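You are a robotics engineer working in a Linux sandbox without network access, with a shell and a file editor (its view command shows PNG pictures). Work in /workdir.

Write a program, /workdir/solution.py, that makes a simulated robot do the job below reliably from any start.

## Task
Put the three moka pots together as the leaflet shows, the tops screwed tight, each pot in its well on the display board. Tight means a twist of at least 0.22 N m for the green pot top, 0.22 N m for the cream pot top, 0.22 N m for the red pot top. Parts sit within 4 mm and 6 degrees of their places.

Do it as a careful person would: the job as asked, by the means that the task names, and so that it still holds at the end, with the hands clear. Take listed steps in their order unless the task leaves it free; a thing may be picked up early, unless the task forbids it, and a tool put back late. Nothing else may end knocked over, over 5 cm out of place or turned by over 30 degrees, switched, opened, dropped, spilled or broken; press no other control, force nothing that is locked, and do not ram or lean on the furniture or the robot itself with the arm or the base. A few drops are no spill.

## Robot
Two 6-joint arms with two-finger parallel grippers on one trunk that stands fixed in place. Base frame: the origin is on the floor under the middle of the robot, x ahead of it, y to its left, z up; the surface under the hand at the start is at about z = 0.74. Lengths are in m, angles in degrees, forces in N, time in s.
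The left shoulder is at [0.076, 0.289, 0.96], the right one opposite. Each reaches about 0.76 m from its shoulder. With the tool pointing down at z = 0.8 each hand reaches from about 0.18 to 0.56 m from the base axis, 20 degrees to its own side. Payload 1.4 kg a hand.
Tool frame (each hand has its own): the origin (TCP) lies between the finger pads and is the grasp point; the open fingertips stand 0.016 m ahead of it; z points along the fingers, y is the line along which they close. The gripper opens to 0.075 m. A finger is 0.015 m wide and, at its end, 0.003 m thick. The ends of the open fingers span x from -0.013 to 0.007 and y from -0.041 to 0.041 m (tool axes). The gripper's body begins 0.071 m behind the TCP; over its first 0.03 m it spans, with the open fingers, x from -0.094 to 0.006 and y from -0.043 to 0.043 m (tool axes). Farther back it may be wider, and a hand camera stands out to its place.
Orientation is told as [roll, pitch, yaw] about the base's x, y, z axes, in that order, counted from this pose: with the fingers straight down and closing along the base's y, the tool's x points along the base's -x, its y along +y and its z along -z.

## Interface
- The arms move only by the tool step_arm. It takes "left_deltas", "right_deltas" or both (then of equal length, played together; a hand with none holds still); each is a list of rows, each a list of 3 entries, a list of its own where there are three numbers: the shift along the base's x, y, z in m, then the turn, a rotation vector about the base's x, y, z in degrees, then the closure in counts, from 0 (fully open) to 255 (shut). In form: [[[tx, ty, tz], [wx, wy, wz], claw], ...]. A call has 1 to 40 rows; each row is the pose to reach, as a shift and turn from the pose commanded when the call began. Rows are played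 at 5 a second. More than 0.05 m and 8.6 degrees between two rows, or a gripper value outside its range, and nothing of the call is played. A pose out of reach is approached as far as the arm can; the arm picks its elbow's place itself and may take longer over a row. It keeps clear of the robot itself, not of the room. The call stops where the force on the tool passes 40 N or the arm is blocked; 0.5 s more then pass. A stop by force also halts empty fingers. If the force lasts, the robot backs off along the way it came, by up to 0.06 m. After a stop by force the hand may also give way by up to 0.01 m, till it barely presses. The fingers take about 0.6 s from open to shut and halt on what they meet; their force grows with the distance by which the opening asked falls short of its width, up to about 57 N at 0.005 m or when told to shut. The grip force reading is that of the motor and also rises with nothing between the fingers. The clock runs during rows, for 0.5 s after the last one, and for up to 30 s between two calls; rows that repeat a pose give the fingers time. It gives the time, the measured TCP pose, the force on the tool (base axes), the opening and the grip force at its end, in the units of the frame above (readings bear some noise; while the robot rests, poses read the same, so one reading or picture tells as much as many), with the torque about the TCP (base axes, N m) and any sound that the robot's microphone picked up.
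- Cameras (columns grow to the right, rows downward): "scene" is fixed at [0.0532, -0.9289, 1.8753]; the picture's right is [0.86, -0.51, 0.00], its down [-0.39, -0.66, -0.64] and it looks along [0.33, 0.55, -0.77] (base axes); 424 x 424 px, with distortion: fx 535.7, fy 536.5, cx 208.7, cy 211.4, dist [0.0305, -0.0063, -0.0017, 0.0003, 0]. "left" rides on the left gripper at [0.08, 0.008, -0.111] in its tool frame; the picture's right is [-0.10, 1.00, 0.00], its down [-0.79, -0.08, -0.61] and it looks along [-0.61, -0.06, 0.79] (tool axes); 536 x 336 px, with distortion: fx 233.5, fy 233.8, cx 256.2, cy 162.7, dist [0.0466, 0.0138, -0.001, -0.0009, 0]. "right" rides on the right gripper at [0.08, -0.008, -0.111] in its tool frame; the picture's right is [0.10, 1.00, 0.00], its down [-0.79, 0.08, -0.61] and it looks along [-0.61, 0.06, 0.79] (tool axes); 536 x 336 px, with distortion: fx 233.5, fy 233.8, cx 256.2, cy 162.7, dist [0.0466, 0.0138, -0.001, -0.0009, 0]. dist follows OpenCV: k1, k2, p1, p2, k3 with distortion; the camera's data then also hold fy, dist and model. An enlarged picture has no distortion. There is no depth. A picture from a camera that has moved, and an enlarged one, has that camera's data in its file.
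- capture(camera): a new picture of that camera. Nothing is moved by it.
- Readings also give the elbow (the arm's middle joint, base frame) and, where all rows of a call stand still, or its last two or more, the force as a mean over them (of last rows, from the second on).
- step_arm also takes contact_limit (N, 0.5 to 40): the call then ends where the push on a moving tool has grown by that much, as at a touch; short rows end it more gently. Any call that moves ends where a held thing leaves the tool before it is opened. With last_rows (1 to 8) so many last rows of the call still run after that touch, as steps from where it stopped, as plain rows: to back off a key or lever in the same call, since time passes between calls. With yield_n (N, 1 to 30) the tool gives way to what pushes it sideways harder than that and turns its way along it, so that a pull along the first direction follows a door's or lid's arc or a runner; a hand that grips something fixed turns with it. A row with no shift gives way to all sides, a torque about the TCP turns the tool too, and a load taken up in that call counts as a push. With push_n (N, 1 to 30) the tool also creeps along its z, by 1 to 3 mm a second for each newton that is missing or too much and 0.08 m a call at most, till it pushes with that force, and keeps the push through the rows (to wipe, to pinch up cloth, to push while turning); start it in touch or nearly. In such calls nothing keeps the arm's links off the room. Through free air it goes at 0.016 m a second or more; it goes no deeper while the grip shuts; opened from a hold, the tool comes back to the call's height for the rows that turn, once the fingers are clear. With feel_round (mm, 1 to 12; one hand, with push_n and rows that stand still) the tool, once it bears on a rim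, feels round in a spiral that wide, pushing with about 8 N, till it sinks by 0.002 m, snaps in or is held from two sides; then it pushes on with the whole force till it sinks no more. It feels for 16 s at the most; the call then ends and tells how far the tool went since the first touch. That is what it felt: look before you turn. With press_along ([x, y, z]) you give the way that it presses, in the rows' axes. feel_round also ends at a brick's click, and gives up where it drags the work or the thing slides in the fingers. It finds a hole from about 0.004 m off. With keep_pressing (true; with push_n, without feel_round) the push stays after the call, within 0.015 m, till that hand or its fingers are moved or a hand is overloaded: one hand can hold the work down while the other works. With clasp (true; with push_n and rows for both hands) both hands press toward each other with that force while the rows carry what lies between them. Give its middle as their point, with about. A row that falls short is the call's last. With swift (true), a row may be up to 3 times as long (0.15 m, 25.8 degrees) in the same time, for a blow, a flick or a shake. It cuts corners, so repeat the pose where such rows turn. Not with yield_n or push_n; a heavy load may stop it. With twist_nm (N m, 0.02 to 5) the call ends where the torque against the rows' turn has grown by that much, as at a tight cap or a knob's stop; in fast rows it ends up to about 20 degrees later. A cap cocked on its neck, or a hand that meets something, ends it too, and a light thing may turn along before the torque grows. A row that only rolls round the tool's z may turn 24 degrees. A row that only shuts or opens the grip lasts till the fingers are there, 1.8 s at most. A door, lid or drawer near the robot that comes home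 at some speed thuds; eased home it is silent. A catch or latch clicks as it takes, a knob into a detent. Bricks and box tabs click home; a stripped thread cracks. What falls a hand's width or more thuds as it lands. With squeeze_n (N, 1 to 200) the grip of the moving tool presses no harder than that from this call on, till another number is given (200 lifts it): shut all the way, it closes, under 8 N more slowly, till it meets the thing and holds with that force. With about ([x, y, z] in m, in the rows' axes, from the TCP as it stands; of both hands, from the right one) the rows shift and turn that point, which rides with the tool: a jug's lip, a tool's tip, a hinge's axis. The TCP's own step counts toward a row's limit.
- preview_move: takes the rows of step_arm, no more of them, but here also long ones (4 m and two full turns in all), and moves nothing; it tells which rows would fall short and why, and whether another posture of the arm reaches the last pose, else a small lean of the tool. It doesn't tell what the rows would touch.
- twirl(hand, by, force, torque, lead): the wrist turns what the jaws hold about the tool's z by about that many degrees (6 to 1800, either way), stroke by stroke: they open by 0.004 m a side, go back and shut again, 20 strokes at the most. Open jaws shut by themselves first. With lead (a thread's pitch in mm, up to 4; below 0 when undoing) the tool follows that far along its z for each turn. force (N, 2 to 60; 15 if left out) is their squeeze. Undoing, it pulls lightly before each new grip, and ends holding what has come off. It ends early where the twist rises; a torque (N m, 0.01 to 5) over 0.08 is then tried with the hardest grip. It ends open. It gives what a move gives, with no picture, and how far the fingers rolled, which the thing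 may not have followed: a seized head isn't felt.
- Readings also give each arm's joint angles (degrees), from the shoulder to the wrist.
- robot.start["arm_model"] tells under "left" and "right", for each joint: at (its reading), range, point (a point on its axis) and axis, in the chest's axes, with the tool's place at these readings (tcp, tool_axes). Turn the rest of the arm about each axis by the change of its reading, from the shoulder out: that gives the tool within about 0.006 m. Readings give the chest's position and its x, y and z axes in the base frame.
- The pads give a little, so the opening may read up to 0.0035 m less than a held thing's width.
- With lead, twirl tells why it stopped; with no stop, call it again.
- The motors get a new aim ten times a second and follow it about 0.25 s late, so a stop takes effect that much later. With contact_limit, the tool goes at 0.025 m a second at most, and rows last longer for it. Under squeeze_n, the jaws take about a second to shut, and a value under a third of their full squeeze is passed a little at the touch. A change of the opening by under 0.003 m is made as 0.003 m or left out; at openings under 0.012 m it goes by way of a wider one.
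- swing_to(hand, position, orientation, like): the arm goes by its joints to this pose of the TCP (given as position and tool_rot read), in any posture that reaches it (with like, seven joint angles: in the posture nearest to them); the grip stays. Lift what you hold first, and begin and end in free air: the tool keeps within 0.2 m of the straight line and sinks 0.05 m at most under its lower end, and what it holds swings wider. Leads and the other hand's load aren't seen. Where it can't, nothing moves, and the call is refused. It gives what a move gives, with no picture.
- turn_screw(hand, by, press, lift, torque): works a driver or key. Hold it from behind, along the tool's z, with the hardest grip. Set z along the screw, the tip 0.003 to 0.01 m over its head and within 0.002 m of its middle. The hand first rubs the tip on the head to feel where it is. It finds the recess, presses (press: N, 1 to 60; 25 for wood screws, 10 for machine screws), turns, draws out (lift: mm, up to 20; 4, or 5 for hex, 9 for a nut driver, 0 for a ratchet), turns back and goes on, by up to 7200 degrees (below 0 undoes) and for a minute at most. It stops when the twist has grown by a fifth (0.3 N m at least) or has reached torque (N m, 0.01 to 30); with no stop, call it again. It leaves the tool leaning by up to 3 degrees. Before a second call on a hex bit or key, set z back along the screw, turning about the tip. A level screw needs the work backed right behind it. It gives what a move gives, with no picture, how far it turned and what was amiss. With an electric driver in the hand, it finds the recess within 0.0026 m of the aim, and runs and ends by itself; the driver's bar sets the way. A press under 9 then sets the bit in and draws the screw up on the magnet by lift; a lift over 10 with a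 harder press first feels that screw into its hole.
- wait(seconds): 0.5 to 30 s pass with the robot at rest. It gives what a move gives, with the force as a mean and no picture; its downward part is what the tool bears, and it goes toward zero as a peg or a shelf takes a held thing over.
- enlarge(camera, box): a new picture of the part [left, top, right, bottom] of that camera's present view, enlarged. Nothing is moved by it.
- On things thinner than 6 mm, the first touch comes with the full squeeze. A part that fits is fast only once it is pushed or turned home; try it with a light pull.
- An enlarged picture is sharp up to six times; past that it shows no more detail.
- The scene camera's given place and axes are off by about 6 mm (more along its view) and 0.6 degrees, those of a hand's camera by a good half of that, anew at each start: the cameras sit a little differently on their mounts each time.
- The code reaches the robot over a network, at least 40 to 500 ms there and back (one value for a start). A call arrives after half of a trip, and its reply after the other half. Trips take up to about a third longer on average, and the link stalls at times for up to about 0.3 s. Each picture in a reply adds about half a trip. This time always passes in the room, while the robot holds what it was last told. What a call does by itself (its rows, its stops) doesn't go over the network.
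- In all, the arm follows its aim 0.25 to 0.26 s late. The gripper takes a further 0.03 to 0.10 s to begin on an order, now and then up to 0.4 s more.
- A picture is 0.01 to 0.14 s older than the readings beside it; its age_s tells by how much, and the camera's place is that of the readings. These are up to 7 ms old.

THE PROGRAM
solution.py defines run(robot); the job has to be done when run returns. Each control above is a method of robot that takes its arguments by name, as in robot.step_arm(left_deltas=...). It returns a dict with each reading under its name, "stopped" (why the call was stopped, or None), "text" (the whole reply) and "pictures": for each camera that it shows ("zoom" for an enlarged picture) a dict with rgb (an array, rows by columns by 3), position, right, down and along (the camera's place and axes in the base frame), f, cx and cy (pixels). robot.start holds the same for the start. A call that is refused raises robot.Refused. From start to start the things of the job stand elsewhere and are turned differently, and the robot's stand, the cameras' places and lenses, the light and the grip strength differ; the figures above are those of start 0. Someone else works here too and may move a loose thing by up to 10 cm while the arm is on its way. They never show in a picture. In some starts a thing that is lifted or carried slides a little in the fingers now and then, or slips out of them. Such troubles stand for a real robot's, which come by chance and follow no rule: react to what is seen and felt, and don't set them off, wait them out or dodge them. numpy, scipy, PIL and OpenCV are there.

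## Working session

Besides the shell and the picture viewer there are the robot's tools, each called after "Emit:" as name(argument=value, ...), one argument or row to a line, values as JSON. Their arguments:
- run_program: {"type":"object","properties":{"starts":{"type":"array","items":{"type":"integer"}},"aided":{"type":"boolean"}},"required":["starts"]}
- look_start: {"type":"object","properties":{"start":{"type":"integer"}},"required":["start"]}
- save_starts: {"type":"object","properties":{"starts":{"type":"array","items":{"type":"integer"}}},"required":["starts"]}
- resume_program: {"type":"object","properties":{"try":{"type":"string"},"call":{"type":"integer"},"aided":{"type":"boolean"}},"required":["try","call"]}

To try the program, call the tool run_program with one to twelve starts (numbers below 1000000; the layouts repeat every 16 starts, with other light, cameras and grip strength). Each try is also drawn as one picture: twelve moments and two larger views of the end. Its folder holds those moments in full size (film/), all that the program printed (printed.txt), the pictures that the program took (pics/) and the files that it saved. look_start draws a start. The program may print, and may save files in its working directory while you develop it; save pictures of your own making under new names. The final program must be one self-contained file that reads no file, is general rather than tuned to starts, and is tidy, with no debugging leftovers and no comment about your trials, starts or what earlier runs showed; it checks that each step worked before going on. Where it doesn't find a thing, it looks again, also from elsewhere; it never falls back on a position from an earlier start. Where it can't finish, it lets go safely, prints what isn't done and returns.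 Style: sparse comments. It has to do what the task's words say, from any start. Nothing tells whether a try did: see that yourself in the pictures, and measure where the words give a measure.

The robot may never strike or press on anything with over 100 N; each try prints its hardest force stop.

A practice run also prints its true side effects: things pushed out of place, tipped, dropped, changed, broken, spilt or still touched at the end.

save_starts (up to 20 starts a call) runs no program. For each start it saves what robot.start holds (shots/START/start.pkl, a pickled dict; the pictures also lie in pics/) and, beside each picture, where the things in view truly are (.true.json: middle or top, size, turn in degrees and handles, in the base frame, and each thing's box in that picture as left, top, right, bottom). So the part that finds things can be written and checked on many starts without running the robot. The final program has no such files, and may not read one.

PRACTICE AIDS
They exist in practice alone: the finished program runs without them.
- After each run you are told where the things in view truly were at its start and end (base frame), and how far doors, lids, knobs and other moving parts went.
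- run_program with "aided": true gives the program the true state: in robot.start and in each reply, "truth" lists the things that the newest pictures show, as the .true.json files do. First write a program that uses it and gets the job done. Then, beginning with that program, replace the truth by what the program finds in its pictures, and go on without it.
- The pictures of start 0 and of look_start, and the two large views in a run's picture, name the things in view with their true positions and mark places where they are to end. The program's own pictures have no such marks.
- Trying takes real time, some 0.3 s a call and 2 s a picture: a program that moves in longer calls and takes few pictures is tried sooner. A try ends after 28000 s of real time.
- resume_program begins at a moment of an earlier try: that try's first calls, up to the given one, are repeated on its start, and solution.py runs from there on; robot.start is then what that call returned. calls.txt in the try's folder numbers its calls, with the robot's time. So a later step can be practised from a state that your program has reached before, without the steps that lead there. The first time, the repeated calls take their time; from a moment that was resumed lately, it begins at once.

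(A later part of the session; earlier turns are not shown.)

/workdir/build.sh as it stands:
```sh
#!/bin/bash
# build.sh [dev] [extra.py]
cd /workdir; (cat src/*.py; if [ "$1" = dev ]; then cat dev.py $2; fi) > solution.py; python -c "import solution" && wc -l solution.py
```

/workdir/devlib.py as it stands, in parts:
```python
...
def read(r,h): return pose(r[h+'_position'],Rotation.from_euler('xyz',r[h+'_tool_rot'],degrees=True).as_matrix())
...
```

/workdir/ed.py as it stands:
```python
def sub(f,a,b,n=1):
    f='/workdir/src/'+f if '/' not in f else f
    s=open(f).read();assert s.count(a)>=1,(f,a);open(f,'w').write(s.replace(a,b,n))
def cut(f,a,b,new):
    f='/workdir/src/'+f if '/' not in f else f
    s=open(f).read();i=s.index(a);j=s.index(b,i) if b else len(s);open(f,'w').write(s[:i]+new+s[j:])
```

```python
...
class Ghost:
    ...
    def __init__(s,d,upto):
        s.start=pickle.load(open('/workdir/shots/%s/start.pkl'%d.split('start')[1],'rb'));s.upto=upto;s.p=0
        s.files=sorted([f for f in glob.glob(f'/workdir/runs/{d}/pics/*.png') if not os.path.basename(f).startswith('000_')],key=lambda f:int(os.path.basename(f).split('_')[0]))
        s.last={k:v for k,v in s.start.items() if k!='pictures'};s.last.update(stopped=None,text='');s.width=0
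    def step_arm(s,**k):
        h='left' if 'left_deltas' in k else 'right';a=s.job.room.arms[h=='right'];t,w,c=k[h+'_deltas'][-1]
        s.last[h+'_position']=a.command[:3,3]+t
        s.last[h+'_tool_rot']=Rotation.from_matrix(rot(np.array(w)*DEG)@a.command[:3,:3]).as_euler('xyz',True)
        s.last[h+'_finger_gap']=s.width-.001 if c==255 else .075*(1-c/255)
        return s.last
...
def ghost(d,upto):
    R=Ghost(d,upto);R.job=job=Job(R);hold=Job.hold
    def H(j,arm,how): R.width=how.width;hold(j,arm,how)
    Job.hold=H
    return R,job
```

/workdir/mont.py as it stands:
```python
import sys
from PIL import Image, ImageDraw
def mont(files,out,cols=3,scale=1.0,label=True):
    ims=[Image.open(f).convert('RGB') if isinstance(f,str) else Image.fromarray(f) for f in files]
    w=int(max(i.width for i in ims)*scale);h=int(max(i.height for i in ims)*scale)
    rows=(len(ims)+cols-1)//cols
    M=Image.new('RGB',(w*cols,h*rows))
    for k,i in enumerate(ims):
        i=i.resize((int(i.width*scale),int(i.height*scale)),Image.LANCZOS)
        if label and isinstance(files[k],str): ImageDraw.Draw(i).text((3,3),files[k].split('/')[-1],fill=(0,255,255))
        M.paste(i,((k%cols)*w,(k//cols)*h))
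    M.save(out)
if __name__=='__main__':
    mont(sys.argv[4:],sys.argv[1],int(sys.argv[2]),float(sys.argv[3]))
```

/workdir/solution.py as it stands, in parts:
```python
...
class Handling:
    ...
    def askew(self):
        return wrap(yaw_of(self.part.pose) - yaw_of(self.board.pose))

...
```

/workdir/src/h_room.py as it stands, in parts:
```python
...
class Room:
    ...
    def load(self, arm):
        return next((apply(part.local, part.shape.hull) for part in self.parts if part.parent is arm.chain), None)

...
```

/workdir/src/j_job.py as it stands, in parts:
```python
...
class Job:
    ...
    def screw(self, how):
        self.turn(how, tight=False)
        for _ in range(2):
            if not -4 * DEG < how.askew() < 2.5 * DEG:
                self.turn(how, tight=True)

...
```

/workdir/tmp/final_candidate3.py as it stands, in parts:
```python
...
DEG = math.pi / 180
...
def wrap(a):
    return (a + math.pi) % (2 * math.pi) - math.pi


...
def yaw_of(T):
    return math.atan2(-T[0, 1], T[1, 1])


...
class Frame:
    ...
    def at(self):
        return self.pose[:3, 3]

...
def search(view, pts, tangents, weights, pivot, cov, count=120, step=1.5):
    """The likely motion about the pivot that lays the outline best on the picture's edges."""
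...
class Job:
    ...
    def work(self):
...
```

```bash
cd /workdir; sed -n 28,80p ghost.py; cat pics.py; ls runs/042_start169; ls runs/042_start169/pics | wc -l; tail -5 runs/042_start169/calls.txt; cat tmp/r0.txt tmp/r1.txt | grep WRONG; grep -l "ghost(" t*.py
```

```text
import sys,glob,os
from mont import mont
fs=[]
for a in sys.argv[2:]:
    if 'start' in a: files=sorted([f for f in glob.glob(f'/workdir/runs/{a}/pics/*.png') if not os.path.basename(f).startswith('000_')],key=lambda f:int(os.path.basename(f).split('_')[0]))
    else: fs.append(files[int(a)-1])
if os.path.exists('tmp/a.png'): os.remove('tmp/a.png')
mont(fs,'tmp/a.png',min(len(fs),3),float(sys.argv[1]))
calls.txt
film
film.png
pics
printed.txt
solution.py
300
628 1165.6 s step_arm
629 1167.2 s step_arm
630 1167.5 s enlarge
631 1169.1 s step_arm
632 1176.2 s step_arm
107_69 funnel True d 27 tilt 62/53 good 0.41 bad 0.38 polished 0.21 0.20 93s [] WRONG
161_134 plate True d 225 tilt 8/0 good 0.00 bad 0.55 polished 0.00 0.38 47s [] WRONG
161_154 plate True d 179 tilt 39/0 good 0.44 bad 0.65 polished 0.23 0.28 41s [] WRONG
164_109 boiler False d 94 tilt 0/167 good 0.28 bad 0.33 polished 0.16 0.17 142s [] WRONG
164_33 boiler False d 94 tilt 0/167 good 0.25 bad 0.31 polished 0.16 0.16 309s [] WRONG
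164_78 boiler False d 94 tilt 0/167 good 0.25 bad 0.33 polished 0.17 0.17 174s [] WRONG
t25.py
```

```bash
cd /workdir; cat t25.py; sed -n 440,600p runs/042_start169/calls.txt | awk '{printf "%s:%s:%s ", $1,$2,substr($4,1,3)}'; echo; ls runs/042_start169/pics | grep png | sort -n | tail -45 | tr '\n' ' '
```

```text
# saves the state at each retrieve of a run: tmp/ret_RUN_p.pkl
from ghost import *
d=sys.argv[1]
if os.path.exists(f'runs/{d}/rec.pkl'):
    R=Replay(d,int(sys.argv[2]))
else: R,job=ghost(d,int(sys.argv[2]))
ret=Room.retrieve
def Rt(room,shots,part,seat,under):
    for s in shots: s.view.fields.clear()
    pickle.dump((room,shots,part,seat,under),open(f'tmp/ret_{d}_{R.p}.pkl','wb'))
    ret(room,shots,part,seat,under);print(R.p,part.shape.name,part in room.known,part.at*1e3,math.acos(part.pose[2,2])/DEG)
Room.retrieve=Rt
lk=Room.look
def L(room,arm,at,box=None):
    q=lk(room,arm,at,box)
    if R.p>44: print(R.p,at[0].shape.name,'%.2f'%q,at[0].at*1e3)
    return q
Room.look=L
try: job.work()
except End: pass
440:802.9:ste 441:804.5:ste 442:806.3:ste 443:808.0:ste 444:809.6:ste 445:810.7:ste 446:812.1:ste 447:818.2:ste 448:818.5:enl 449:820.0:ste 450:825.8:ste 451:827.7:ste 452:829.5:ste 453:831.1:ste 454:832.8:ste 455:834.4:ste 456:836.1:ste 457:837.3:ste 458:838.5:ste 459:844.6:ste 460:844.9:enl 461:846.4:ste 462:852.2:ste 463:854.1:ste 464:855.9:ste 465:857.8:ste 466:859.6:ste 467:860.7:ste 468:862.1:ste 469:863.8:ste 470:868.5:ste 471:868.8:cap 472:873.6:ste 473:876.5:ste 474:876.8:cap 475:878.5:ste 476:879.9:ste 477:880.2:enl 478:882.7:ste 479:883.9:ste 480:889.8:ste 481:891.2:ste 482:894.8:ste 483:895.1:cap 484:896.5:ste 485:898.1:ste 486:899.3:ste 487:899.7:cap 488:901.5:ste 489:902.9:ste 490:903.2:enl 491:905.0:ste 492:906.7:ste 493:908.2:ste 494:909.8:ste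 495:910.2:enl 496:912.0:ste 497:919.0:ste 498:921.3:ste 499:921.6:cap 500:923.1:ste 501:924.6:ste 502:925.0:enl 503:927.5:ste 504:928.7:ste 505:934.6:ste 506:936.4:ste 507:938.3:ste 508:940.0:ste 509:941.6:ste 510:943.2:ste 511:944.9:ste 512:946.0:ste 513:947.4:ste 514:953.5:ste 515:953.9:enl 516:955.3:ste 517:961.1:ste 518:963.0:ste 519:964.9:ste 520:966.6:ste 521:968.2:ste 522:969.9:ste 523:971.5:ste 524:972.6:ste 525:974.3:ste 526:980.5:ste 527:980.8:enl 528:982.2:ste 529:988.0:ste 530:990.0:ste 531:991.9:ste 532:993.5:ste 533:995.2:ste 534:996.8:ste 535:998.5:ste 536:999.5:ste 537:1000.7:ste 538:1006.8:ste 539:1007.1:enl 540:1008.6:ste 541:1014.4:ste 542:1016.2:ste 543:1018.1:ste 544:1019.8:ste 545:1021.4:ste 546:1023.1:ste 547:1024.7:ste 548:1025.8:ste 549:1027.2:ste 550:1033.3:ste 551:1033.6:enl 552:1035.0:ste 553:1040.9:ste 554:1042.5:ste 555:1044.2:ste 556:1046.0:ste 557:1047.0:ste 558:1048.5:ste 559:1050.1:ste 560:1053.2:ste 561:1053.5:cap 562:1058.2:ste 563:1058.5:cap 564:1060.0:ste 565:1061.4:ste 566:1061.7:enl 567:1064.0:ste 568:1065.2:ste 569:1067.7:ste 570:1069.1:ste 571:1072.8:ste 572:1073.2:cap 573:1075.2:ste 574:1075.5:cap 575:1077.3:ste 576:1078.7:ste 577:1079.1:enl 578:1080.8:ste 579:1082.5:ste 580:1083.7:ste 581:1085.4:ste 582:1085.7:enl 583:1088.5:ste 584:1092.8:ste 585:1094.4:ste 586:1094.7:cap 587:1096.4:ste 588:1097.8:ste 589:1098.1:enl 590:1100.4:ste 591:1101.7:ste 592:1104.3:ste 593:1105.7:ste 594:1110.1:ste 595:1110.4:cap 596:1112.2:ste 597:1112.6:cap 598:1114.4:ste 599:1115.8:ste 600:1116.2:enl 
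425_zoom.png 429_right.png 433_zoom.png 440_right.png 442_right.png 445_zoom.png 450_zoom.png 455_left.png 458_zoom.png 471_zoom.png 484_zoom.png 497_zoom.png 509_zoom.png 521_left.png 524_right.png 527_zoom.png 533_right.png 537_right.png 540_zoom.png 546_zoom.png 550_left.png 553_zoom.png 566_zoom.png 579_zoom.png 591_zoom.png 604_zoom.png 614_left.png 616_left.png 619_zoom.png 626_left.png 628_left.png 631_zoom.png 636_zoom.png 640_left.png 643_zoom.png 649_left.png 651_left.png 654_zoom.png 659_zoom.png 665_right.png 668_zoom.png 674_right.png 676_right.png 679_zoom.png 685_zoom.png 
```

```bash
cd /workdir; python - <<'EOF'
from mont import mont
import os
if os.path.exists('tmp/a.png'): os.remove('tmp/a.png')
mont([f'runs/042_start169/pics/{n}.png' for n in '591_zoom 604_zoom 614_left 649_left 674_right 676_right'.split()],'tmp/a.png',3,1)
EOF
```

```text
(no output)
```

View /workdir/tmp/a.png

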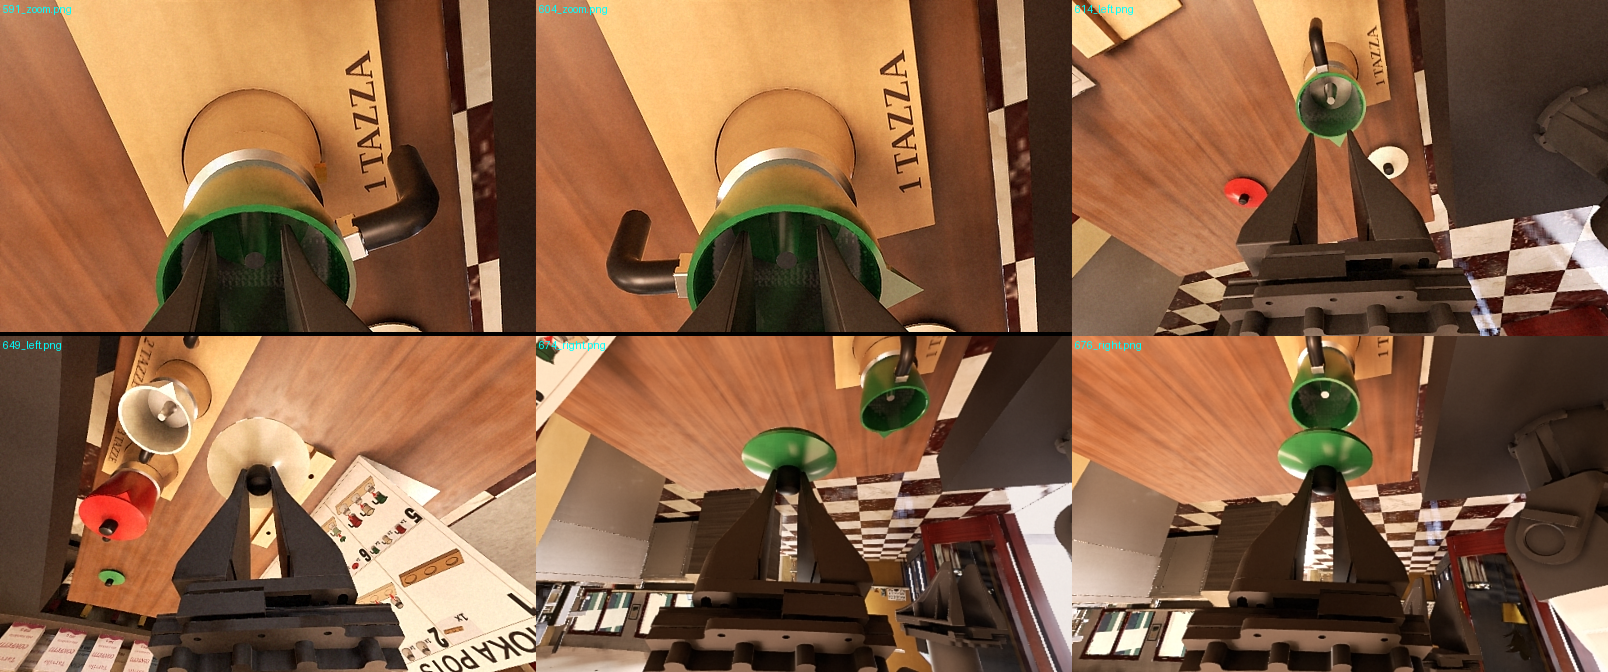

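```bash
cd /workdir; cat dev.py; grep -n "green top" runs/041_start165/log.txt | tail -24 | cut -c1-260; cat rep.py
```

```text
# ======================= development harness (not part of the solution)
import pickle,time,traceback,sys
np.set_printoptions(precision=1,suppress=True,linewidth=220,sign=' ')
cv2.setNumThreads(1)
def _tname(n):
    k=n.split()[-1]
    if k=='board': return 'display board'
    if k not in KINDS: return n
    return n.split()[0]+' '+k
def _tpose(t):
    c=np.array(t['centre']);c[2]=t['foot_top_z'][0];R=rot_z(t['yaw']*DEG)
    if 'pot top' in t['name']: c-=R@(.011,0,0)
    return pose(c,R)
class Spy:
    def __init__(s,robot): s.r=robot;s.start=robot.start;s.Refused=robot.Refused;s.truth={};s.n=0;s.pics=0;s.t=0;s.rec=[];s.note(s.start)
    def note(s,r):
        t=r.get('truth');s.t=r.get('t',s.t)
        if t:
            for x in (t['things'] if isinstance(t,dict) else t): s.truth[_tname(x['name'])]=x
        extra={k:v for k,v in r.items() if not k.startswith(('left','right','chest')) and k not in('t','text','pictures','truth','arm_model','stops so far') and v}
        if extra: LOG('EVENT',extra)
        return r
    def __getattr__(s,k):
        def f(**kw):
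            s.n+=1;r=getattr(s.r,k)(**kw);s.pics+=bool(r.get('pictures'))
            s.rec.append((k,kw,{**r,'pictures':{c:{**p,'rgb':s.pics} for c,p in r.get('pictures',{}).items()}}))
            return s.note(r)
        return f
_log=[];_S=None
def LOG(*a):
    _log.append(('#%d p%d t%.0f '%(_S.n,_S.pics,_S.t) if _S else '')+' '.join(map(str,a)))
def _wrap(cls,name,before=None,after=None):
    f=getattr(cls,name)
    def g(*a,**k):
        if before: before(*a,**k)
        try: r=f(*a,**k)
        except Trouble as e:
            if not getattr(e,'told',0): e.told=1;LOG('TROUBLE in',name,e)
            raise
        if after: after(r,*a,**k)
        return r
    setattr(cls,name,g)
def _tilt(T): return math.acos(min(1,T[2,2]))/DEG
def _cmp(t):
    tr=_S.truth.get(t.shape.name);s='%s %s tilt %.1f'%(t.shape.name,t.at*1e3,_tilt(t.pose))+(' yaw %.0f'%(yaw_of(t.pose)/DEG) if t.shape.kind in('top','board','boiler') else '')
    if tr: s+=' | err %s tilt %s yaw %.0f'%((t.at-_tpose(tr)[:3,3])*1e3,tr['tilt'],tr['yaw'])
    return s
def _arm(a): return '%s lag %s %.1f F %s Tz %.2f gap %.1f'%(a.name[0],(a.read[:3,3]-a.command[:3,3])*1e3,rotvec(a.read[:3,:3]@a.command[:3,:3].T)[2]/DEG,a.force,a.torque[2],a.gap*1e3)
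_sights={};_tw=[]
def _learned(r,room,*a,**k): _sights.clear();_sights.update(r)
def _looked(r,room,arm,at,box=None):
    for t in at: t is room.board and _sights.get(t,(0,))[0]>.5 or LOG('  see','%.2f %.2f'%_sights.get(t,(0,0))[:2],_cmp(t),'slid %s'%(motion(_ih[0],t.local,np.array([0,0,-.012]))*([1e3]*3+[1/DEG]*3))[:5] if t.held else '')
    bad=[t.shape.name+' %.2f'%s.quality for t,s in _sights.items() if s.share>.5 and not s.credible]
    if bad or not at: LOG('  credible',sum(s.credible for s in _sights.values()),'doubt',bad)
def _identified(r,room,shots,wanted,*a):
    e={t.shape.name:(t.at-_tpose(_S.truth[t.shape.name])[:3,3])*1e3 for t in wanted if t in room.known and t.shape.name in _S.truth}
    LOG('identify',len(shots),'missing',[t.shape.name for t in wanted if t not in room.known],'WRONG '*any(norm(v)>25 for v in e.values())+str([n for n,v in e.items() if norm(v)>25]),'median err',np.median(list(e.values()),0) if e else '')
def _stroked(r,j,arm,how,*a):
    b=_S.truth.get(how.base.shape.name);LOG(' stroke',' '.join('%.0f'%(x/DEG) for x in a[:2]),'%.2f'%r,*_tw[1:],'press %.0f'%(how.press*1e3),'boiler yaw before',b and b['yaw'])
def _sits(r,how,*a,**k):
    off=how.misfit(*a,**k)[0]
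    if norm(off)<.03 and not how.part.held: LOG(' seated' if r else ' NOT SEATED',how.part.shape.name,off*1e3,'%.1f'%_tilt(inv(how.base.pose)@how.part.pose),'base',_cmp(how.base))
_rc={};_limit=[6,12]
def _recov(j,arm,how):
    LOG('RECOVER');_rc[how.part]=_rc.get(how.part,0)+1
    if _rc[how.part]>=_limit[0]: how.failures=99
    if sum(_rc.values())>_limit[1]: raise RuntimeError('dev abort')
_wrap(Room,'learn',None,_learned);_wrap(Room,'look',None,_looked);_wrap(Room,'identify',None,_identified)
_wrap(Planner,'taking',None,lambda p,j,how:LOG('PICK',how.part.shape.name,p.arm.name,'tilt %.0f yaw %.0f cost %.0f'%(p.tilt/DEG,p.yaw/DEG,p.cost)))
_wrap(Planner,'putting',None,lambda p,j,*a:LOG(' put',p[0] and (p[0][0]*1e3,round(p[0][1]/DEG)),'yaw %.0f'%(p[1]/DEG)))
_wrap(Room,'retrieve',None,lambda r,room,shots,t,*s:LOG('retrieve',t in room.known,_cmp(t)))
_wrap(Handling,'sits',None,_sits);_wrap(Job,'mount');_wrap(Job,'recover',_recov);_wrap(Job,'look_round',lambda j,p:LOG('FIND',p*1e3));_wrap(Job,'set_down',lambda *a:LOG('EVENT set down'))
_wrap(Job,'stroke',lambda *a:_tw.clear(),_stroked);_wrap(Job,'turn',lambda j,how,**k:LOG('TURN',how.part.shape.name))
_wrap(Arm,'play',None,lambda r,a,*x,**k:_tw.append('%.2f/%.1f/%.0f'%(a.torque[2],rotvec(a.read[:3,:3]@a.command[:3,:3].T)[2]/DEG,a.force[2])))
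_wrap(Arm,'creep',None,lambda r,a,T,**k:LOG('  creep miss',(a.pose[:3,3]-T[:3,3])*1e3,_arm(a)))
_wrap(Arm,'stir',None,lambda r,a,*x:LOG('  STIR',_arm(a)))
_wrap(Job,'hold',None,lambda r,j,a,how:LOG('  hold %.1f'%((a.gap-how.width)*1e3),_arm(a)))
_ih=[np.eye(4)]
_wrap(Job,'pick',None,lambda r,j,how:_ih.__setitem__(0,how.part.local.copy()))
_wrap(Job,'check',lambda j,a,how,*x:abs(a.gap-_g[0])>.0005 and (LOG('  GAP %.1f -> %.1f'%(_g[0]*1e3,a.gap*1e3)),_g.__setitem__(0,a.gap)));_g=[0]
_wrap(Job,'hold',None,lambda r,j,a,how:_g.__setitem__(0,a.gap));_wrap(Job,'press_home',lambda *a:LOG('EVENT press home'))
_wrap(Job,'turn_over',lambda *a:LOG('EVENT turn over'));_holes=holes
def holes(*a):
    h=_holes(*a);LOG('  holes %.2f'%h);return h
_judge=judge;_sc=[]
def judge(shots,shape,T,*a):
    s=_judge(shots,shape,T,*a);t=_S.truth.get(shape.name)
    if t: _sc.append((s,norm(apply(T,shape.mark/2)-t['centre'])*1e3,_tilt(T)))
    return s
_wrap(Room,'retrieve',lambda *a:_sc.clear(),lambda *a:LOG('scores',*['%.2f d%.0f t%.0f;'%s for s in sorted(_sc)[::-1][:2]+[s for s in sorted(_sc)[::-1] if s[1]>30][:1]]))
def _verdict():
    T=_S.truth;b=T.get('display board');out=[]
    for i in range(3 if b else 0):
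        w=apply(_tpose(b),Board.wells[i]);h=.752+.052+.008*i
        for k,z in zip(KINDS,(.752,.7612,h-.0016,h-.01,h-.01+.061+.008*i)):
            t=T[Round(k,i).name];d=(_tpose(t)[:3,3]-(*w[:2],z))*1e3
            if KINDS.index(k)>KINDS.index(UPTO): continue
            if norm(d)>3.3 or t['tilt']>3 or (k=='top' and abs(wrap((t['yaw']-b['yaw'])*DEG))>4*DEG): out.append('%s %s tilt %s yaw %.0f'%(Round(k,i).name,d,t['tilt'],t['yaw']-b['yaw']))
    return out
UPTO='lid';_run=run
def run(robot):
    global _S
    _S=Spy(robot);t0=time.process_time()
    try: _run(_S)
    except Exception: LOG('CRASH',traceback.format_exc());print(traceback.format_exc()[-500:])
    LOG('END cpu %.0f'%(time.process_time()-t0),_verdict());open('log.txt','w').write('\n'.join(_log)+'\n')
    pickle.dump((_S.start,_S.rec),open('rec.pkl','wb'))
251:#453 p148 t819   credible 9 doubt ['green top 0.25']
320:#625 p171 t1170 PICK green top right tilt 10 yaw -2 cost 12
321:#627 p172 t1176   see 0.67 1.00 green top [ 527.1 -315.3  739.7] tilt 0.0 yaw -54 | err [-1.  -4.9 -0.3] tilt 0 yaw -51 
322:#630 p173 t1180   see 0.69 0.88 green top [ 527.1 -315.4  739.7] tilt 0.0 yaw -54 | err [-1.  -4.9 -0.3] tilt 0 yaw -51 
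327:#636 p174 t1194   see 0.70 0.61 green top [420.8 -23.7 895.5] tilt 0.5 yaw 18 | err [ 3.  -3.7 -0.5] tilt 0 yaw 21 slid [ 0.3 -0.  -0.4 -0.4  0.1]
329:#638 p175 t1197   see 0.73 0.59 green top [ 322.7   17.   868. ] tilt 0.6 yaw -12 | err [ 3.5 -2.8 -1. ] tilt 0 yaw -9 slid [ 0.5 -0.  -0.9 -0.6  0.3]
330:#641 p176 t1200   see 0.79 0.50 green top [ 328.    22.9  824.8] tilt 0.2 yaw -12 | err [ 3.9 -1.8 -1.2] tilt 0 yaw -9 slid [ 0.5 -0.  -0.7 -0.5  0.2]
333:#646 p177 t1207   see 0.74 0.88 green top [ 329.8   22.7  799.8] tilt 0.2 yaw -12 | err [ 3.7 -2.  -0.2] tilt 0 yaw -9 
334:#646 p177 t1207  seated green top [ 0.  -0.1  0. ] 0.1 base small boiler [ 329.7   22.7  751.9] tilt 0.1 yaw -22 | err [ 2.7 -2.3 -0.1] tilt 0 yaw -115
335:#646 p177 t1207  seated green top [ 0.  -0.1  0. ] 0.1 base small boiler [ 329.7   22.7  751.9] tilt 0.1 yaw -22 | err [ 2.7 -2.3 -0.1] tilt 0 yaw -115
336:#646 p177 t1207 TURN green top
337:#650 p178 t1218   see 0.65 0.96 green top [ 329.7   22.6  799.8] tilt 0.1 yaw -12 | err [ 3.6 -2.1 -0.2] tilt 0 yaw -9 
338:#653 p179 t1222   see 0.76 0.86 green top [ 329.4   22.4  799.8] tilt 0.1 yaw -12 | err [ 3.3 -2.4 -0.2] tilt 0 yaw -9 
343:#666 p180 t1251   see 0.68 0.64 green top [ 328.4   23.2  798.6] tilt 0.1 yaw 148 | err [ 2.8 -1.4 -0.4] tilt 0 yaw 151 
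346:#678 p181 t1277   see 0.67 0.63 green top [ 328.5   23.4  797.3] tilt 0.1 yaw -52 | err [ 3.7 -1.9  0.3] tilt 0 yaw -49 
349:#690 p182 t1304   see 0.60 0.67 green top [ 327.7   22.8  796.5] tilt 0.3 yaw 108 | err [ 2.7 -1.9  1.5] tilt 0 yaw 111 
352:#702 p183 t1330   see 0.66 0.66 green top [ 328.6   22.7  794.6] tilt 0.3 yaw -92 | err [ 2.8 -2.3  0.6] tilt 0 yaw -89 
355:#714 p184 t1357   see 0.62 0.65 green top [ 327.9   23.   794.1] tilt 0.1 yaw 68 | err [ 3.1 -1.5  0.1] tilt 0 yaw 73 
358:#726 p185 t1382   see 0.64 0.93 green top [ 328.8   22.7  794.5] tilt 0.1 yaw -84 | err [ 3.2 -2.3  0.5] tilt 0 yaw -83 
359:#726 p185 t1382  seated green top [ 0.1 -0.1  0.6] 0.1 base small boiler [ 328.7   22.9  751.9] tilt 0.1 yaw -22 | err [ 2.7 -1.1 -0.1] tilt 0 yaw -156
441:#873 p226 t1631   see 0.61 1.00 green top [ 328.4   22.6  793.9] tilt 0.1 yaw -84 | err [ 2.7 -2.3 -0.1] tilt 0 yaw -83 
447:#883 p229 t1642  seated green lid [ 0.7 -0.5  0.1] 0.3 base green top [ 328.6   23.2  793.9] tilt 0.1 yaw -84 | err [ 2.9 -1.7 -0.1] tilt 0 yaw -83
448:#883 p229 t1642  seated green lid [ 0.7 -0.5  0.1] 0.3 base green top [ 328.6   23.2  793.9] tilt 0.1 yaw -84 | err [ 2.9 -1.7 -0.1] tilt 0 yaw -83
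# replay of a recorded try: replay(folder, upto picture, hook)
from off import *
import os
from PIL import Image
class End(BaseException): pass
class Replay:
    class Refused(Exception): pass
    def __init__(s,d,upto):
        s.start,s.rec=pickle.load(open(f'/workdir/runs/{d}/rec.pkl','rb'));s.i=0;s.upto=upto;s.last=None;s.p=0
        s.files=sorted([f for f in glob.glob(f'/workdir/runs/{d}/pics/*.png') if not os.path.basename(f).startswith('000_')],key=lambda f:int(os.path.basename(f).split('_')[0]))
    def step_arm(s,**k):
        if s.i<len(s.rec) and s.rec[s.i][0]=='step_arm': s.last=s.rec[s.i][2];s.i+=1
        return s.last
    def capture(s,**k):
        while s.i<len(s.rec) and not s.rec[s.i][2]['pictures']: s.i+=1
        if s.i>=len(s.rec) or s.p>=s.upto: raise End
        r=s.rec[s.i][2];s.i+=1;s.p+=1;s.truth=r.get('truth')
        return {**r,'pictures':{c:{**p,'rgb':np.array(Image.open(s.files[p['rgb']-1]).convert('RGB'))} for c,p in r['pictures'].items()}}
    enlarge=capture
def overlay(room,shot,s=1):
    im=None;back=inv(shot.pose)
    for t,T,bl in shot.camera.in_view(shot.view,room.known) if shot.angles is None or shot.angles is shot.camera.parent.angles else [(t,back@t.pose,()) for t in room.known]:
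        im=draw(shot.view,visible_outline(shot.view,t.shape,T,bl)[0],im,s)
    return im if im is not None else shot.view.rgb.astype(np.uint8)
def replay(d,upto,show=(),verbose=()):
    R=Replay(d,upto);job=Job(R);ims=[];learn=Room.learn
    def L(room,shots,*a,**k):
        r=learn(room,shots,*a,**k)
        if R.p in show and len(shots)==1:
            ims.append(overlay(room,shots[0],int(os.environ.get("S",1))));print(R.p,{t.shape.name:'%.2f %.2f %d'%s for t,s in r.items()})
        job.shots=shots
        return r
    Room.learn=L
    try: job.work()
    except End: pass
    except Trouble as e: print(e)
    Room.learn=learn
    if ims:
        if os.path.exists('tmp/a.png'): os.remove('tmp/a.png')
        mont(ims,'tmp/a.png',min(3,len(ims)),1)
    return job
if __name__=="__main__" and len(sys.argv)>2:
    ps=list(map(int,sys.argv[2:]));replay(sys.argv[1],max(ps),ps)
def tname(n):
    k=n.split()[-1]
    return 'display board' if k=='board' else n if k not in KINDS else n.split()[0]+' '+k
def shots_at(d,ps):
    R=Replay(d,1e9);room=Room(R);tr={};p=0;want={}
    for k,kw,r in R.rec:
        if k=='step_arm': last=r
        if r['pictures']:
            p+=1
            if p<=max(ps):
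                for x in r.get('truth') or (): tr[tname(x['name'])]=x
            if p in ps: want[p]=(kw['camera'],last,{**list(r['pictures'].values())[0],'rgb':np.array(Image.open(R.files[p-1]).convert('RGB'))})
    room.known=[t.put(tpose(tr[t.shape.name]),spread(1,1,.3,.05,.05,.5*(t is room.board))) for t in [room.board]+room.parts if t.shape.name in tr and tr[t.shape.name]['tilt']<5]
    shots=[]
    for p in ps:
        c,last,pic=want[p];a=room.arms[c=='right'];a.note(last);a.camera.picture=lambda box=None:View(pic);shots.append(Shot(a.picture(),a.camera));room.learn(shots[-1:])
    room.learn(shots)
    return room,shots,tr
```

```bash
cd /workdir; export OMP_NUM_THREADS=1; cat > t40.py <<'EOF'
# ghost replay, printing each handle reading
from ghost import *
d=sys.argv[1];R,job=ghost(d,1000)
st=Job.stroke
def S(j,*a):
    st(j,*a);return float(any('zoom' not in f for f in R.files[R.p:R.p+2]))
Job.stroke=S
ht=off.handle_turn
def H(shots,top):
    t,c=ht(shots,top)
    if top.at[2]>.78 and not top.held and job.room.board.local is not None: print(os.path.basename(R.files[R.p-1]),top.shape.name,'turn %.1f contrast %.2f askew before %.1f'%(t/DEG,c,wrap(yaw_of(top.pose)-yaw_of(job.room.board.pose))/DEG),'board %.1f'%(yaw_of(job.room.board.pose)/DEG),flush=True)
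    return t,c
off.handle_turn=H
try: job.work()
except End: pass
EOF
timeout 570 python t40.py 042_start169
```

```text
red top: the fingers missed the red top
red top: the red top was not found
cream top: the cream top is not where it was
cream top: the cream top is not where it was
green top: the fingers missed the green top
green top: the green top was not foundTraceback (most recent call last):
  File "/workdir/t40.py", line 14, in <module>
    try: job.work()
         ~~~~~~~~^^
  File "/workdir/src/j_job.py", line 337, in work
    self.mount(how)
    ~~~~~~~~~~^^^^^
  File "/workdir/src/j_job.py", line 281, in mount
    self.find(how)
    ~~~~~~~~~^^^^^
  File "/workdir/src/j_job.py", line 95, in find
    self.survey()
    ~~~~~~~~~~~^^
  File "/workdir/src/j_job.py", line 79, in survey
    shots = [room.overview()]
             ~~~~~~~~~~~~~^^
  File "/workdir/src/h_room.py", line 34, in overview
    view = self.scene.mosaic(AREA)
  File "/workdir/src/e_camera.py", line 36, in mosaic
    tile = self.picture([*corner, *(corner + side)])
  File "/workdir/src/e_camera.py", line 21, in picture
    return View(self.robot.enlarge(camera=self.name, box=[int(b) for b in box])["pictures"]["zoom"])
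                ~~~~~~~~~~~~~~~~~~^^^^^^^^^^^^^^^^^^^^^^^^^^^^^^^^^^^^^^^^^^^^^
  File "/workdir/ghost.py", line 19, in capture
    f=s.files[s.p];s.p+=1
      ~~~~~~~^^^^^
IndexError: list index out of range
```

```bash
cd /workdir; cat > t41.py <<'EOF'
import glob,re,pickle,numpy as np
rows=[]
for f in sorted(glob.glob('runs/0[234]*/log.txt')):
    if f<'runs/025': continue
    L=open(f).read().split('\n')
    try: st,rec=pickle.load(open(f[:-7]+'rec.pkl','rb'))
    except Exception: continue
    for i,l in enumerate(L):
        m=re.search(r'^#(\d+) .* seated (\w+) top',l)
        if m and 'stroke' in L[i-2]+L[i-3]:
            k=i-1 if ' see ' in L[i-1] else i-2
            y=re.findall(r'yaw (-?\d+)',L[k])
            if len(y)==2:
                n=int(m.group(1));tr=rec[n-1][2].get('truth') or [];tr=tr['things'] if isinstance(tr,dict) else tr
                b=[x['yaw'] for x in tr if 'board' in x['name']]
                w=lambda a:(a+180)%360-180
                rows.append((f[5:17],m.group(2),w(int(y[0])-int(y[1])),w(int(y[1])-b[0]) if b else np.nan))
for c in('green','cream','red'):
    r=np.array([x[2:] for x in rows if x[1]==c],float);print(c,len(r),'est-true',r[:,0].astype(int),'true askew',r[:,1])
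EOF
python t41.py
```

```text
green 10 est-true [ 1  2 -1 -1  1  0  1  0 -1  0] true askew [ 0. -2. -1.  1.  3. -2. -1. -2.  2.  1.]
cream 9 est-true [ 0  1  2 -1  1  0  1 -1  1] true askew [ 0. -2.  1. -1.  1. -1.  1.  0. -1.]
red 7 est-true [ 0  1 -1  0  1 -1  0] true askew [0. 0. 2. 1. 0. 2. 1.]
```

```bash
cd /workdir; export OMP_NUM_THREADS=1; sed -i 's/s.width-.001 if c==255 else/s.width-.001 if c==s.shut else/; s/R.width=how.width;hold/R.width=how.width;R.shut=0 if how.inside else 255;hold/; s/s.width=0$/s.width=0;s.shut=255/' ghost.py; timeout 570 python t40.py 042_start169
```

```text
305_right.png red top turn -115.0 contrast 0.08 askew before -52.4 board -93.0
382_right.png red top turn 7.0 contrast 0.36 askew before -2.0 board -93.2
384_right.png red top turn 0.0 contrast 0.37 askew before 5.0 board -93.3
397_right.png red top turn 2.0 contrast 0.32 askew before -2.0 board -93.3
399_right.png red top turn -1.0 contrast 0.20 askew before -0.0 board -93.2
399_right.png red top turn -1.0 contrast 0.20 askew before -0.0 board -93.2
cream top: the cream top is not where it was
425_zoom.png red top turn -1.0 contrast 2.17 askew before -0.0 board -93.1
425_zoom.png red top turn 0.0 contrast 2.18 askew before -1.0 board -93.2
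429_right.png red top turn -1.0 contrast 0.11 askew before -1.0 board -93.2
440_right.png red top turn 0.0 contrast 0.24 askew before -1.0 board -93.2
442_right.png red top turn -69.0 contrast 0.09 askew before -1.0 board -93.2
455_left.png cream top turn 1.0 contrast 0.49 askew before -139.0 board -93.3
521_left.png cream top turn 2.0 contrast 0.71 askew before -2.0 board -93.2
550_left.png green top turn 3.0 contrast 0.47 askew before 155.4 board -93.3
614_left.png green top turn -2.0 contrast 0.70 askew before -2.0 board -93.1
626_left.png red top turn -1.0 contrast 0.29 askew before -1.0 board -93.3
626_left.png cream top turn 1.0 contrast 0.51 askew before 0.0 board -93.3
628_left.png red top turn 42.0 contrast 0.02 askew before -2.0 board -93.4
649_left.png cream top turn -1.0 contrast 0.08 askew before 1.0 board -93.4
649_left.png red top turn -165.0 contrast 0.06 askew before -2.0 board -93.4
651_left.png cream top turn -128.0 contrast 0.03 askew before 1.0 board -93.3
651_left.png red top turn 1.0 contrast 0.18 askew before -2.0 board -93.3
674_right.png green top turn 0.0 contrast 0.20 askew before -4.0 board -93.3
676_right.png green top turn 0.0 contrast 0.22 askew before -4.0 board -93.3
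```

```bash
cd /workdir; cat > tmp/e.py <<'EOF'
from ed import *
sub('src/j_job.py','''if not -4 * DEG < how.askew() < 2.5 * DEG:''','''if abs(how.askew()) > 2.5 * DEG:''')
EOF
PYTHONPATH=. python tmp/e.py; ./build.sh dev; grep -n "2.5 \* DEG" solution.py; cat sumlog.py
```

```text
2036 solution.py
1839:            if abs(how.askew()) > 2.5 * DEG:
import sys,glob,re,numpy as np
for d in sys.argv[1:]:
  for f in sorted(glob.glob(f'/workdir/runs/{d}*/log.txt')):
    print('==',f.split('/')[-2]);tw=[];q=[]
    for l in open(f):
        l=l.rstrip()
        m=re.search(r'slid \[(.*?)\]',l)
        v=np.array(m.group(1).split(),float) if m else np.zeros(5)
        if ' stroke' in l: tw.append(l.split()[6])
        if 'TURN' in l: tw.append('|')
        s=re.search(r' see (\S+) (\S+)',l)
        if re.search('TROUBLE|NOT SEATED|STIR|EVENT|END|CRASH|GAP|WRONG|retrieve|missing \[\'',l) or np.abs(v[:3]).max()>3.5 or np.abs(v[3:]).max()>6 or (s and float(s.group(1))<.36): print(re.sub(' +',' ',l)[:170])
    print(' '.join(tw))
```

Emit:
run_program(
  starts=[173,174,175,176,177,178,179],
  aided=true,
)

```text
start 173: the program ran to its end; ended at 1144 s after 597 calls; force stops 0; side effects: none; picture: runs/044_start173/film.png
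truly, at the start (base frame, m): beech display board middle [0.304, -0.13, 0.749], turned -92.0 degrees; small boiler middle [0.555, 0.16, 0.766], turned 80.0 degrees; small coffee funnel middle [0.516, -0.172, 0.768], turned -95.0 degrees; small filter plate middle [0.455, -0.007, 0.762], turned -95.0 degrees; green pot lid middle [0.309, -0.518, 0.754], turned -84.0 degrees; medium boiler middle [0.302, 0.351, 0.77], turned 175.0 degrees; medium coffee funnel middle [0.568, -0.015, 0.766], turned 95.0 degrees; medium filter plate middle [0.448, -0.087, 0.762], turned -95.0 degrees; cream pot lid middle [0.3, 0.158, 0.754], turned 82.0 degrees; large boiler middle [0.43, 0.16, 0.774], turned 80.0 degrees; large coffee funnel middle [0.522, -0.093, 0.776], turned -95.0 degrees; large filter plate middle [0.442, -0.167, 0.762], turned -95.0 degrees; red pot lid middle [0.46, 0.355, 0.754], turned 143.0 degrees; green pot top middle [0.509, -0.321, 0.773], turned 10.0 degrees; cream pot top middle [0.291, -0.391, 0.777], turned 7.0 degrees; red pot top middle [0.558, -0.452, 0.781], turned -26.0 degrees
truly, at the end (base frame, m): beech display board middle [0.302, -0.131, 0.749], turned -92.0 degrees; small boiler middle [0.313, 0.005, 0.778], turned -74.0 degrees; green pot lid middle [0.314, 0.005, 0.869], turned 7.0 degrees; medium boiler middle [0.308, -0.127, 0.782], turned -27.0 degrees; cream pot lid middle [0.309, -0.127, 0.885], turned 54.0 degrees; large boiler middle [0.304, -0.26, 0.786], turned -29.0 degrees; red pot lid middle [0.304, -0.262, 0.901], turned 70.0 degrees; green pot top middle [0.313, -0.006, 0.827], turned -92.0 degrees; cream pot top middle [0.308, -0.138, 0.839], turned -93.0 degrees; red pot top middle [0.304, -0.271, 0.851], turned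 -90.0 degrees
cream top: the cream top is not where it was
all three pots are put together

start 174: the program ran to its end; ended at 1309 s after 667 calls; force stops 0; side effects: none; picture: runs/044_start174/film.png
truly, at the start (base frame, m): beech display board middle [0.334, 0.032, 0.749], turned -87.0 degrees; small boiler middle [0.613, 0.284, 0.766], turned 103.0 degrees; small coffee funnel middle [0.516, -0.372, 0.762], turned 166.0 degrees; small filter plate middle [0.461, 0.11, 0.762], turned -90.0 degrees; green pot lid middle [0.271, -0.387, 0.754], turned -79.0 degrees; medium boiler middle [0.474, 0.481, 0.77], turned -16.0 degrees; medium coffee funnel middle [0.564, 0.13, 0.766], turned -149.0 degrees; medium filter plate middle [0.461, 0.03, 0.762], turned -90.0 degrees; cream pot lid middle [0.255, 0.34, 0.754], turned 97.0 degrees; large boiler middle [0.364, 0.325, 0.774], turned 76.0 degrees; large coffee funnel middle [0.504, 0.256, 0.77], turned -176.0 degrees; large filter plate middle [0.461, -0.05, 0.762], turned -90.0 degrees; red pot lid middle [0.309, 0.546, 0.754], turned -135.0 degrees; green pot top middle [0.526, -0.245, 0.773], turned 72.0 degrees; cream pot top middle [0.253, -0.255, 0.777], turned -93.0 degrees; red pot top middle [0.386, -0.242, 0.781], turned 7.0 degrees
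truly, at the end (base frame, m): beech display board middle [0.333, 0.032, 0.749], turned -87.0 degrees; small boiler middle [0.331, 0.167, 0.778], turned -106.0 degrees; green pot lid middle [0.331, 0.167, 0.869], turned 32.0 degrees; medium boiler middle [0.339, 0.038, 0.782], turned -5.0 degrees; cream pot lid middle [0.339, 0.038, 0.885], turned 26.0 degrees; large boiler middle [0.345, -0.099, 0.786], turned -176.0 degrees; red pot lid middle [0.346, -0.099, 0.901], turned 130.0 degrees; green pot top middle [0.331, 0.157, 0.827], turned -89.0 degrees; cream pot top middle [0.339, 0.027, 0.839], turned -87.0 degrees; red pot top middle [0.346, -0.109, 0.851], turned -85.0 degrees
cream top: the cream top is not where it was
all three pots are put together

start 175: the program ran to its end; ended at 1013 s after 647 calls; force stops 0; side effects: none; picture: runs/044_start175/film.png
truly, at the start (base frame, m): beech display board middle [0.346, 0.034, 0.749], turned -88.0 degrees; small boiler middle [0.552, 0.227, 0.766], turned -169.0 degrees; small coffee funnel middle [0.55, -0.044, 0.768], turned -95.0 degrees; small filter plate middle [0.49, 0.121, 0.762], turned -95.0 degrees; green pot lid middle [0.456, -0.385, 0.754], turned -158.0 degrees; medium boiler middle [0.339, 0.324, 0.77], turned -23.0 degrees; medium coffee funnel middle [0.564, 0.115, 0.772], turned -95.0 degrees; medium filter plate middle [0.484, 0.042, 0.762], turned -95.0 degrees; cream pot lid middle [0.313, 0.488, 0.754], turned 21.0 degrees; large boiler middle [0.451, 0.312, 0.774], turned 7.0 degrees; large coffee funnel middle [0.557, 0.035, 0.776], turned -95.0 degrees; large filter plate middle [0.477, -0.038, 0.762], turned -95.0 degrees; red pot lid middle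 [0.62, 0.44, 0.754], turned 138.0 degrees; green pot top middle [0.397, -0.231, 0.773], turned -179.0 degrees; cream pot top middle [0.288, -0.323, 0.777], turned -177.0 degrees; red pot top middle [0.577, -0.287, 0.781], turned 177.0 degrees
truly, at the end (base frame, m): beech display board middle [0.345, 0.035, 0.749], turned -89.0 degrees; small boiler middle [0.346, 0.169, 0.778], turned 126.0 degrees; green pot lid middle [0.346, 0.169, 0.869], turned -79.0 degrees; medium boiler middle [0.35, 0.04, 0.782], turned -6.0 degrees; cream pot lid middle [0.35, 0.04, 0.885], turned -58.0 degrees; large boiler middle [0.352, -0.094, 0.786], turned 51.0 degrees; red pot lid middle [0.352, -0.093, 0.901], turned 70.0 degrees; green pot top middle [0.346, 0.158, 0.827], turned -89.0 degrees; cream pot top middle [0.349, 0.029, 0.839], turned -90.0 degrees; red pot top middle [0.352, -0.105, 0.851], turned -88.0 degrees
medium boiler: the medium boiler is not where it was
all three pots are put together

start 176: the program ran to its end; ended at 1213 s after 702 calls; force stops 0; side effects: none; picture: runs/044_start176/film.png
truly, at the start (base frame, m): beech display board middle [0.355, -0.156, 0.749], turned -93.0 degrees; small boiler middle [0.558, 0.042, 0.766], turned -31.0 degrees; small coffee funnel middle [0.638, -0.257, 0.762], turned -94.0 degrees; small filter plate middle [0.484, -0.089, 0.762], turned -87.0 degrees; green pot lid middle [0.403, -0.566, 0.754], turned 165.0 degrees; medium boiler middle [0.327, 0.13, 0.77], turned -156.0 degrees; medium coffee funnel middle [0.485, 0.139, 0.766], turned -80.0 degrees; medium filter plate middle [0.489, -0.169, 0.762], turned -87.0 degrees; cream pot lid middle [0.36, 0.243, 0.754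], turned -81.0 degrees; large boiler middle [0.697, 0.085, 0.774], turned 73.0 degrees; large coffee funnel middle [0.563, -0.164, 0.776], turned -87.0 degrees; large filter plate middle [0.494, -0.249, 0.762], turned -87.0 degrees; red pot lid middle [0.571, 0.239, 0.754], turned -96.0 degrees; green pot top middle [0.576, -0.369, 0.773], turned -26.0 degrees; cream pot top middle [0.396, -0.447, 0.777], turned -156.0 degrees; red pot top middle [0.54, -0.53, 0.781], turned 58.0 degrees
truly, at the end (base frame, m): beech display board middle [0.354, -0.156, 0.749], turned -93.0 degrees; small boiler middle [0.367, -0.022, 0.778], turned -137.0 degrees; green pot lid middle [0.367, -0.023, 0.869], turned -114.0 degrees; medium boiler middle [0.36, -0.15, 0.782], turned -141.0 degrees; cream pot lid middle [0.359, -0.149, 0.885], turned -126.0 degrees; large boiler middle [0.351, -0.287, 0.786], turned -111.0 degrees; red pot lid middle [0.351, -0.287, 0.901], turned -143.0 degrees; green pot top middle [0.366, -0.033, 0.827], turned -94.0 degrees; cream pot top middle [0.359, -0.161, 0.839], turned -91.0 degrees; red pot top middle [0.351, -0.297, 0.851], turned -92.0 degrees
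medium funnel: the medium funnel is not where it was
all three pots are put together

start 177: the program ran to its end; ended at 1019 s after 625 calls; force stops 0; side effects: none; picture: runs/044_start177/film.png
truly, at the start (base frame, m): beech display board middle [0.323, -0.068, 0.749], turned -92.0 degrees; small boiler middle [0.308, 0.346, 0.766], turned -130.0 degrees; small coffee funnel middle [0.57, -0.132, 0.768], turned -81.0 degrees; small filter plate middle [0.473, 0.015, 0.762], turned -81.0 degrees; green pot lid middle [0.293, -0.462, 0.754], turned 10.0 degrees; medium boiler middle [0.521, 0.142, 0.77], turned 164.0 degrees; medium coffee funnel middle [0.573, 0.027, 0.766], turned -81.0 degrees; medium filter plate middle [0.485, -0.064, 0.762], turned -81.0 degrees; cream pot lid middle [0.326, 0.207, 0.754], turned 99.0 degrees; large boiler middle [0.644, 0.191, 0.774], turned 92.0 degrees; large coffee funnel middle [0.558, -0.053, 0.776], turned -81.0 degrees; large filter plate middle [0.497, -0.143, 0.762], turned -81.0 degrees; red pot lid middle [0.548, 0.307, 0.754], turned 36.0 degrees; green pot top middle [0.561, -0.25, 0.773], turned -7.0 degrees; cream pot top middle [0.313, -0.339, 0.777], turned 9.0 degrees; red pot top middle [0.518, -0.401, 0.781], turned -128.0 degrees
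truly, at the end (base frame, m): beech display board middle [0.322, -0.068, 0.749], turned -92.0 degrees; small boiler middle [0.331, 0.066, 0.778], turned 79.0 degrees; green pot lid middle [0.33, 0.066, 0.869], turned -3.0 degrees; medium boiler middle [0.327, -0.063, 0.782], turned -2.0 degrees; cream pot lid middle [0.327, -0.062, 0.885], turned 64.0 degrees; large boiler middle [0.321, -0.199, 0.786], turned 74.0 degrees; red pot lid middle [0.321, -0.199, 0.901], turned -27.0 degrees; green pot top middle [0.331, 0.056, 0.827], turned -92.0 degrees; cream pot top middle [0.327, -0.074, 0.839], turned -92.0 degrees; red pot top middle [0.321, -0.21, 0.851], turned -91.0 degrees
all three pots are put together

start 178: the program ran to its end; ended at 956 s after 608 calls; force stops 0; side effects: none; picture: runs/044_start178/film.png
truly, at the start (base frame, m): beech display board middle [0.275, -0.024, 0.749], turned -97.0 degrees; small boiler middle [0.52, 0.265, 0.766], turned -147.0 degrees; small coffee funnel middle [0.532, -0.128, 0.762], turned -98.0 degrees; small filter plate middle [0.411, 0.06, 0.762], turned -90.0 degrees; green pot lid middle [0.323, -0.436, 0.754], turned 123.0 degrees; medium boiler middle [0.241, 0.288, 0.77], turned 76.0 degrees; medium coffee funnel middle [0.519, 0.06, 0.766], turned -94.0 degrees; medium filter plate middle [0.411, -0.02, 0.762], turned -90.0 degrees; cream pot lid middle [0.22, 0.428, 0.754], turned 100.0 degrees; large boiler middle [0.372, 0.302, 0.774], turned -81.0 degrees; large coffee funnel middle [0.485, -0.02, 0.776], turned -90.0 degrees; large filter plate middle [0.411, -0.1, 0.762], turned -90.0 degrees; red pot lid middle [0.354, 0.427, 0.754], turned -122.0 degrees; green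 pot top middle [0.435, -0.24, 0.773], turned -4.0 degrees; cream pot top middle [0.264, -0.3, 0.777], turned 34.0 degrees; red pot top middle [0.526, -0.374, 0.781], turned -99.0 degrees
truly, at the end (base frame, m): beech display board middle [0.274, -0.025, 0.749], turned -97.0 degrees; small boiler middle [0.296, 0.108, 0.778], turned 64.0 degrees; green pot lid middle [0.296, 0.107, 0.869], turned -151.0 degrees; medium boiler middle [0.28, -0.019, 0.782], turned -69.0 degrees; cream pot lid middle [0.28, -0.019, 0.885], turned -35.0 degrees; large boiler middle [0.262, -0.155, 0.786], turned -154.0 degrees; red pot lid middle [0.263, -0.155, 0.901], turned 147.0 degrees; green pot top middle [0.294, 0.097, 0.827], turned -97.0 degrees; cream pot top middle [0.278, -0.03, 0.839], turned -99.0 degrees; red pot top middle [0.261, -0.166, 0.851], turned -96.0 degrees
all three pots are put together

start 179: the program ran to its end; ended at 946 s after 595 calls; force stops 0; side effects: none; picture: runs/044_start179/film.png
truly, at the start (base frame, m): beech display board middle [0.359, -0.087, 0.749], turned -92.0 degrees; small boiler middle [0.502, 0.079, 0.766], turned -117.0 degrees; small coffee funnel middle [0.576, -0.196, 0.768], turned -87.0 degrees; small filter plate middle [0.494, -0.04, 0.762], turned -87.0 degrees; green pot lid middle [0.33, -0.544, 0.754], turned 102.0 degrees; medium boiler middle [0.335, 0.179, 0.77], turned -117.0 degrees; medium coffee funnel middle [0.604, 0.072, 0.766], turned -59.0 degrees; medium filter plate middle [0.498, -0.12, 0.762], turned -87.0 degrees; cream pot lid middle [0.339, 0.326, 0.754], turned 18.0 degrees; large boiler middle [0.49, 0.205, 0.774], turned -99.0 degrees; large coffee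 funnel middle [0.572, -0.116, 0.776], turned -87.0 degrees; large filter plate middle [0.502, -0.2, 0.762], turned -87.0 degrees; red pot lid middle [0.721, 0.218, 0.754], turned 93.0 degrees; green pot top middle [0.541, -0.305, 0.773], turned 0.0 degrees; cream pot top middle [0.445, -0.466, 0.777], turned -79.0 degrees; red pot top middle [0.627, -0.415, 0.781], turned -33.0 degrees
truly, at the end (base frame, m): beech display board middle [0.357, -0.087, 0.749], turned -92.0 degrees; small boiler middle [0.368, 0.048, 0.778], turned 5.0 degrees; green pot lid middle [0.367, 0.048, 0.869], turned 83.0 degrees; medium boiler middle [0.363, -0.083, 0.782], turned -78.0 degrees; cream pot lid middle [0.364, -0.084, 0.885], turned -50.0 degrees; large boiler middle [0.358, -0.216, 0.786], turned 153.0 degrees; red pot lid middle [0.358, -0.216, 0.901], turned 40.0 degrees; green pot top middle [0.367, 0.037, 0.827], turned -91.0 degrees; cream pot top middle [0.363, -0.094, 0.839], turned -93.0 degrees; red pot top middle [0.357, -0.227, 0.851], turned -91.0 degrees
all three pots are put together
```

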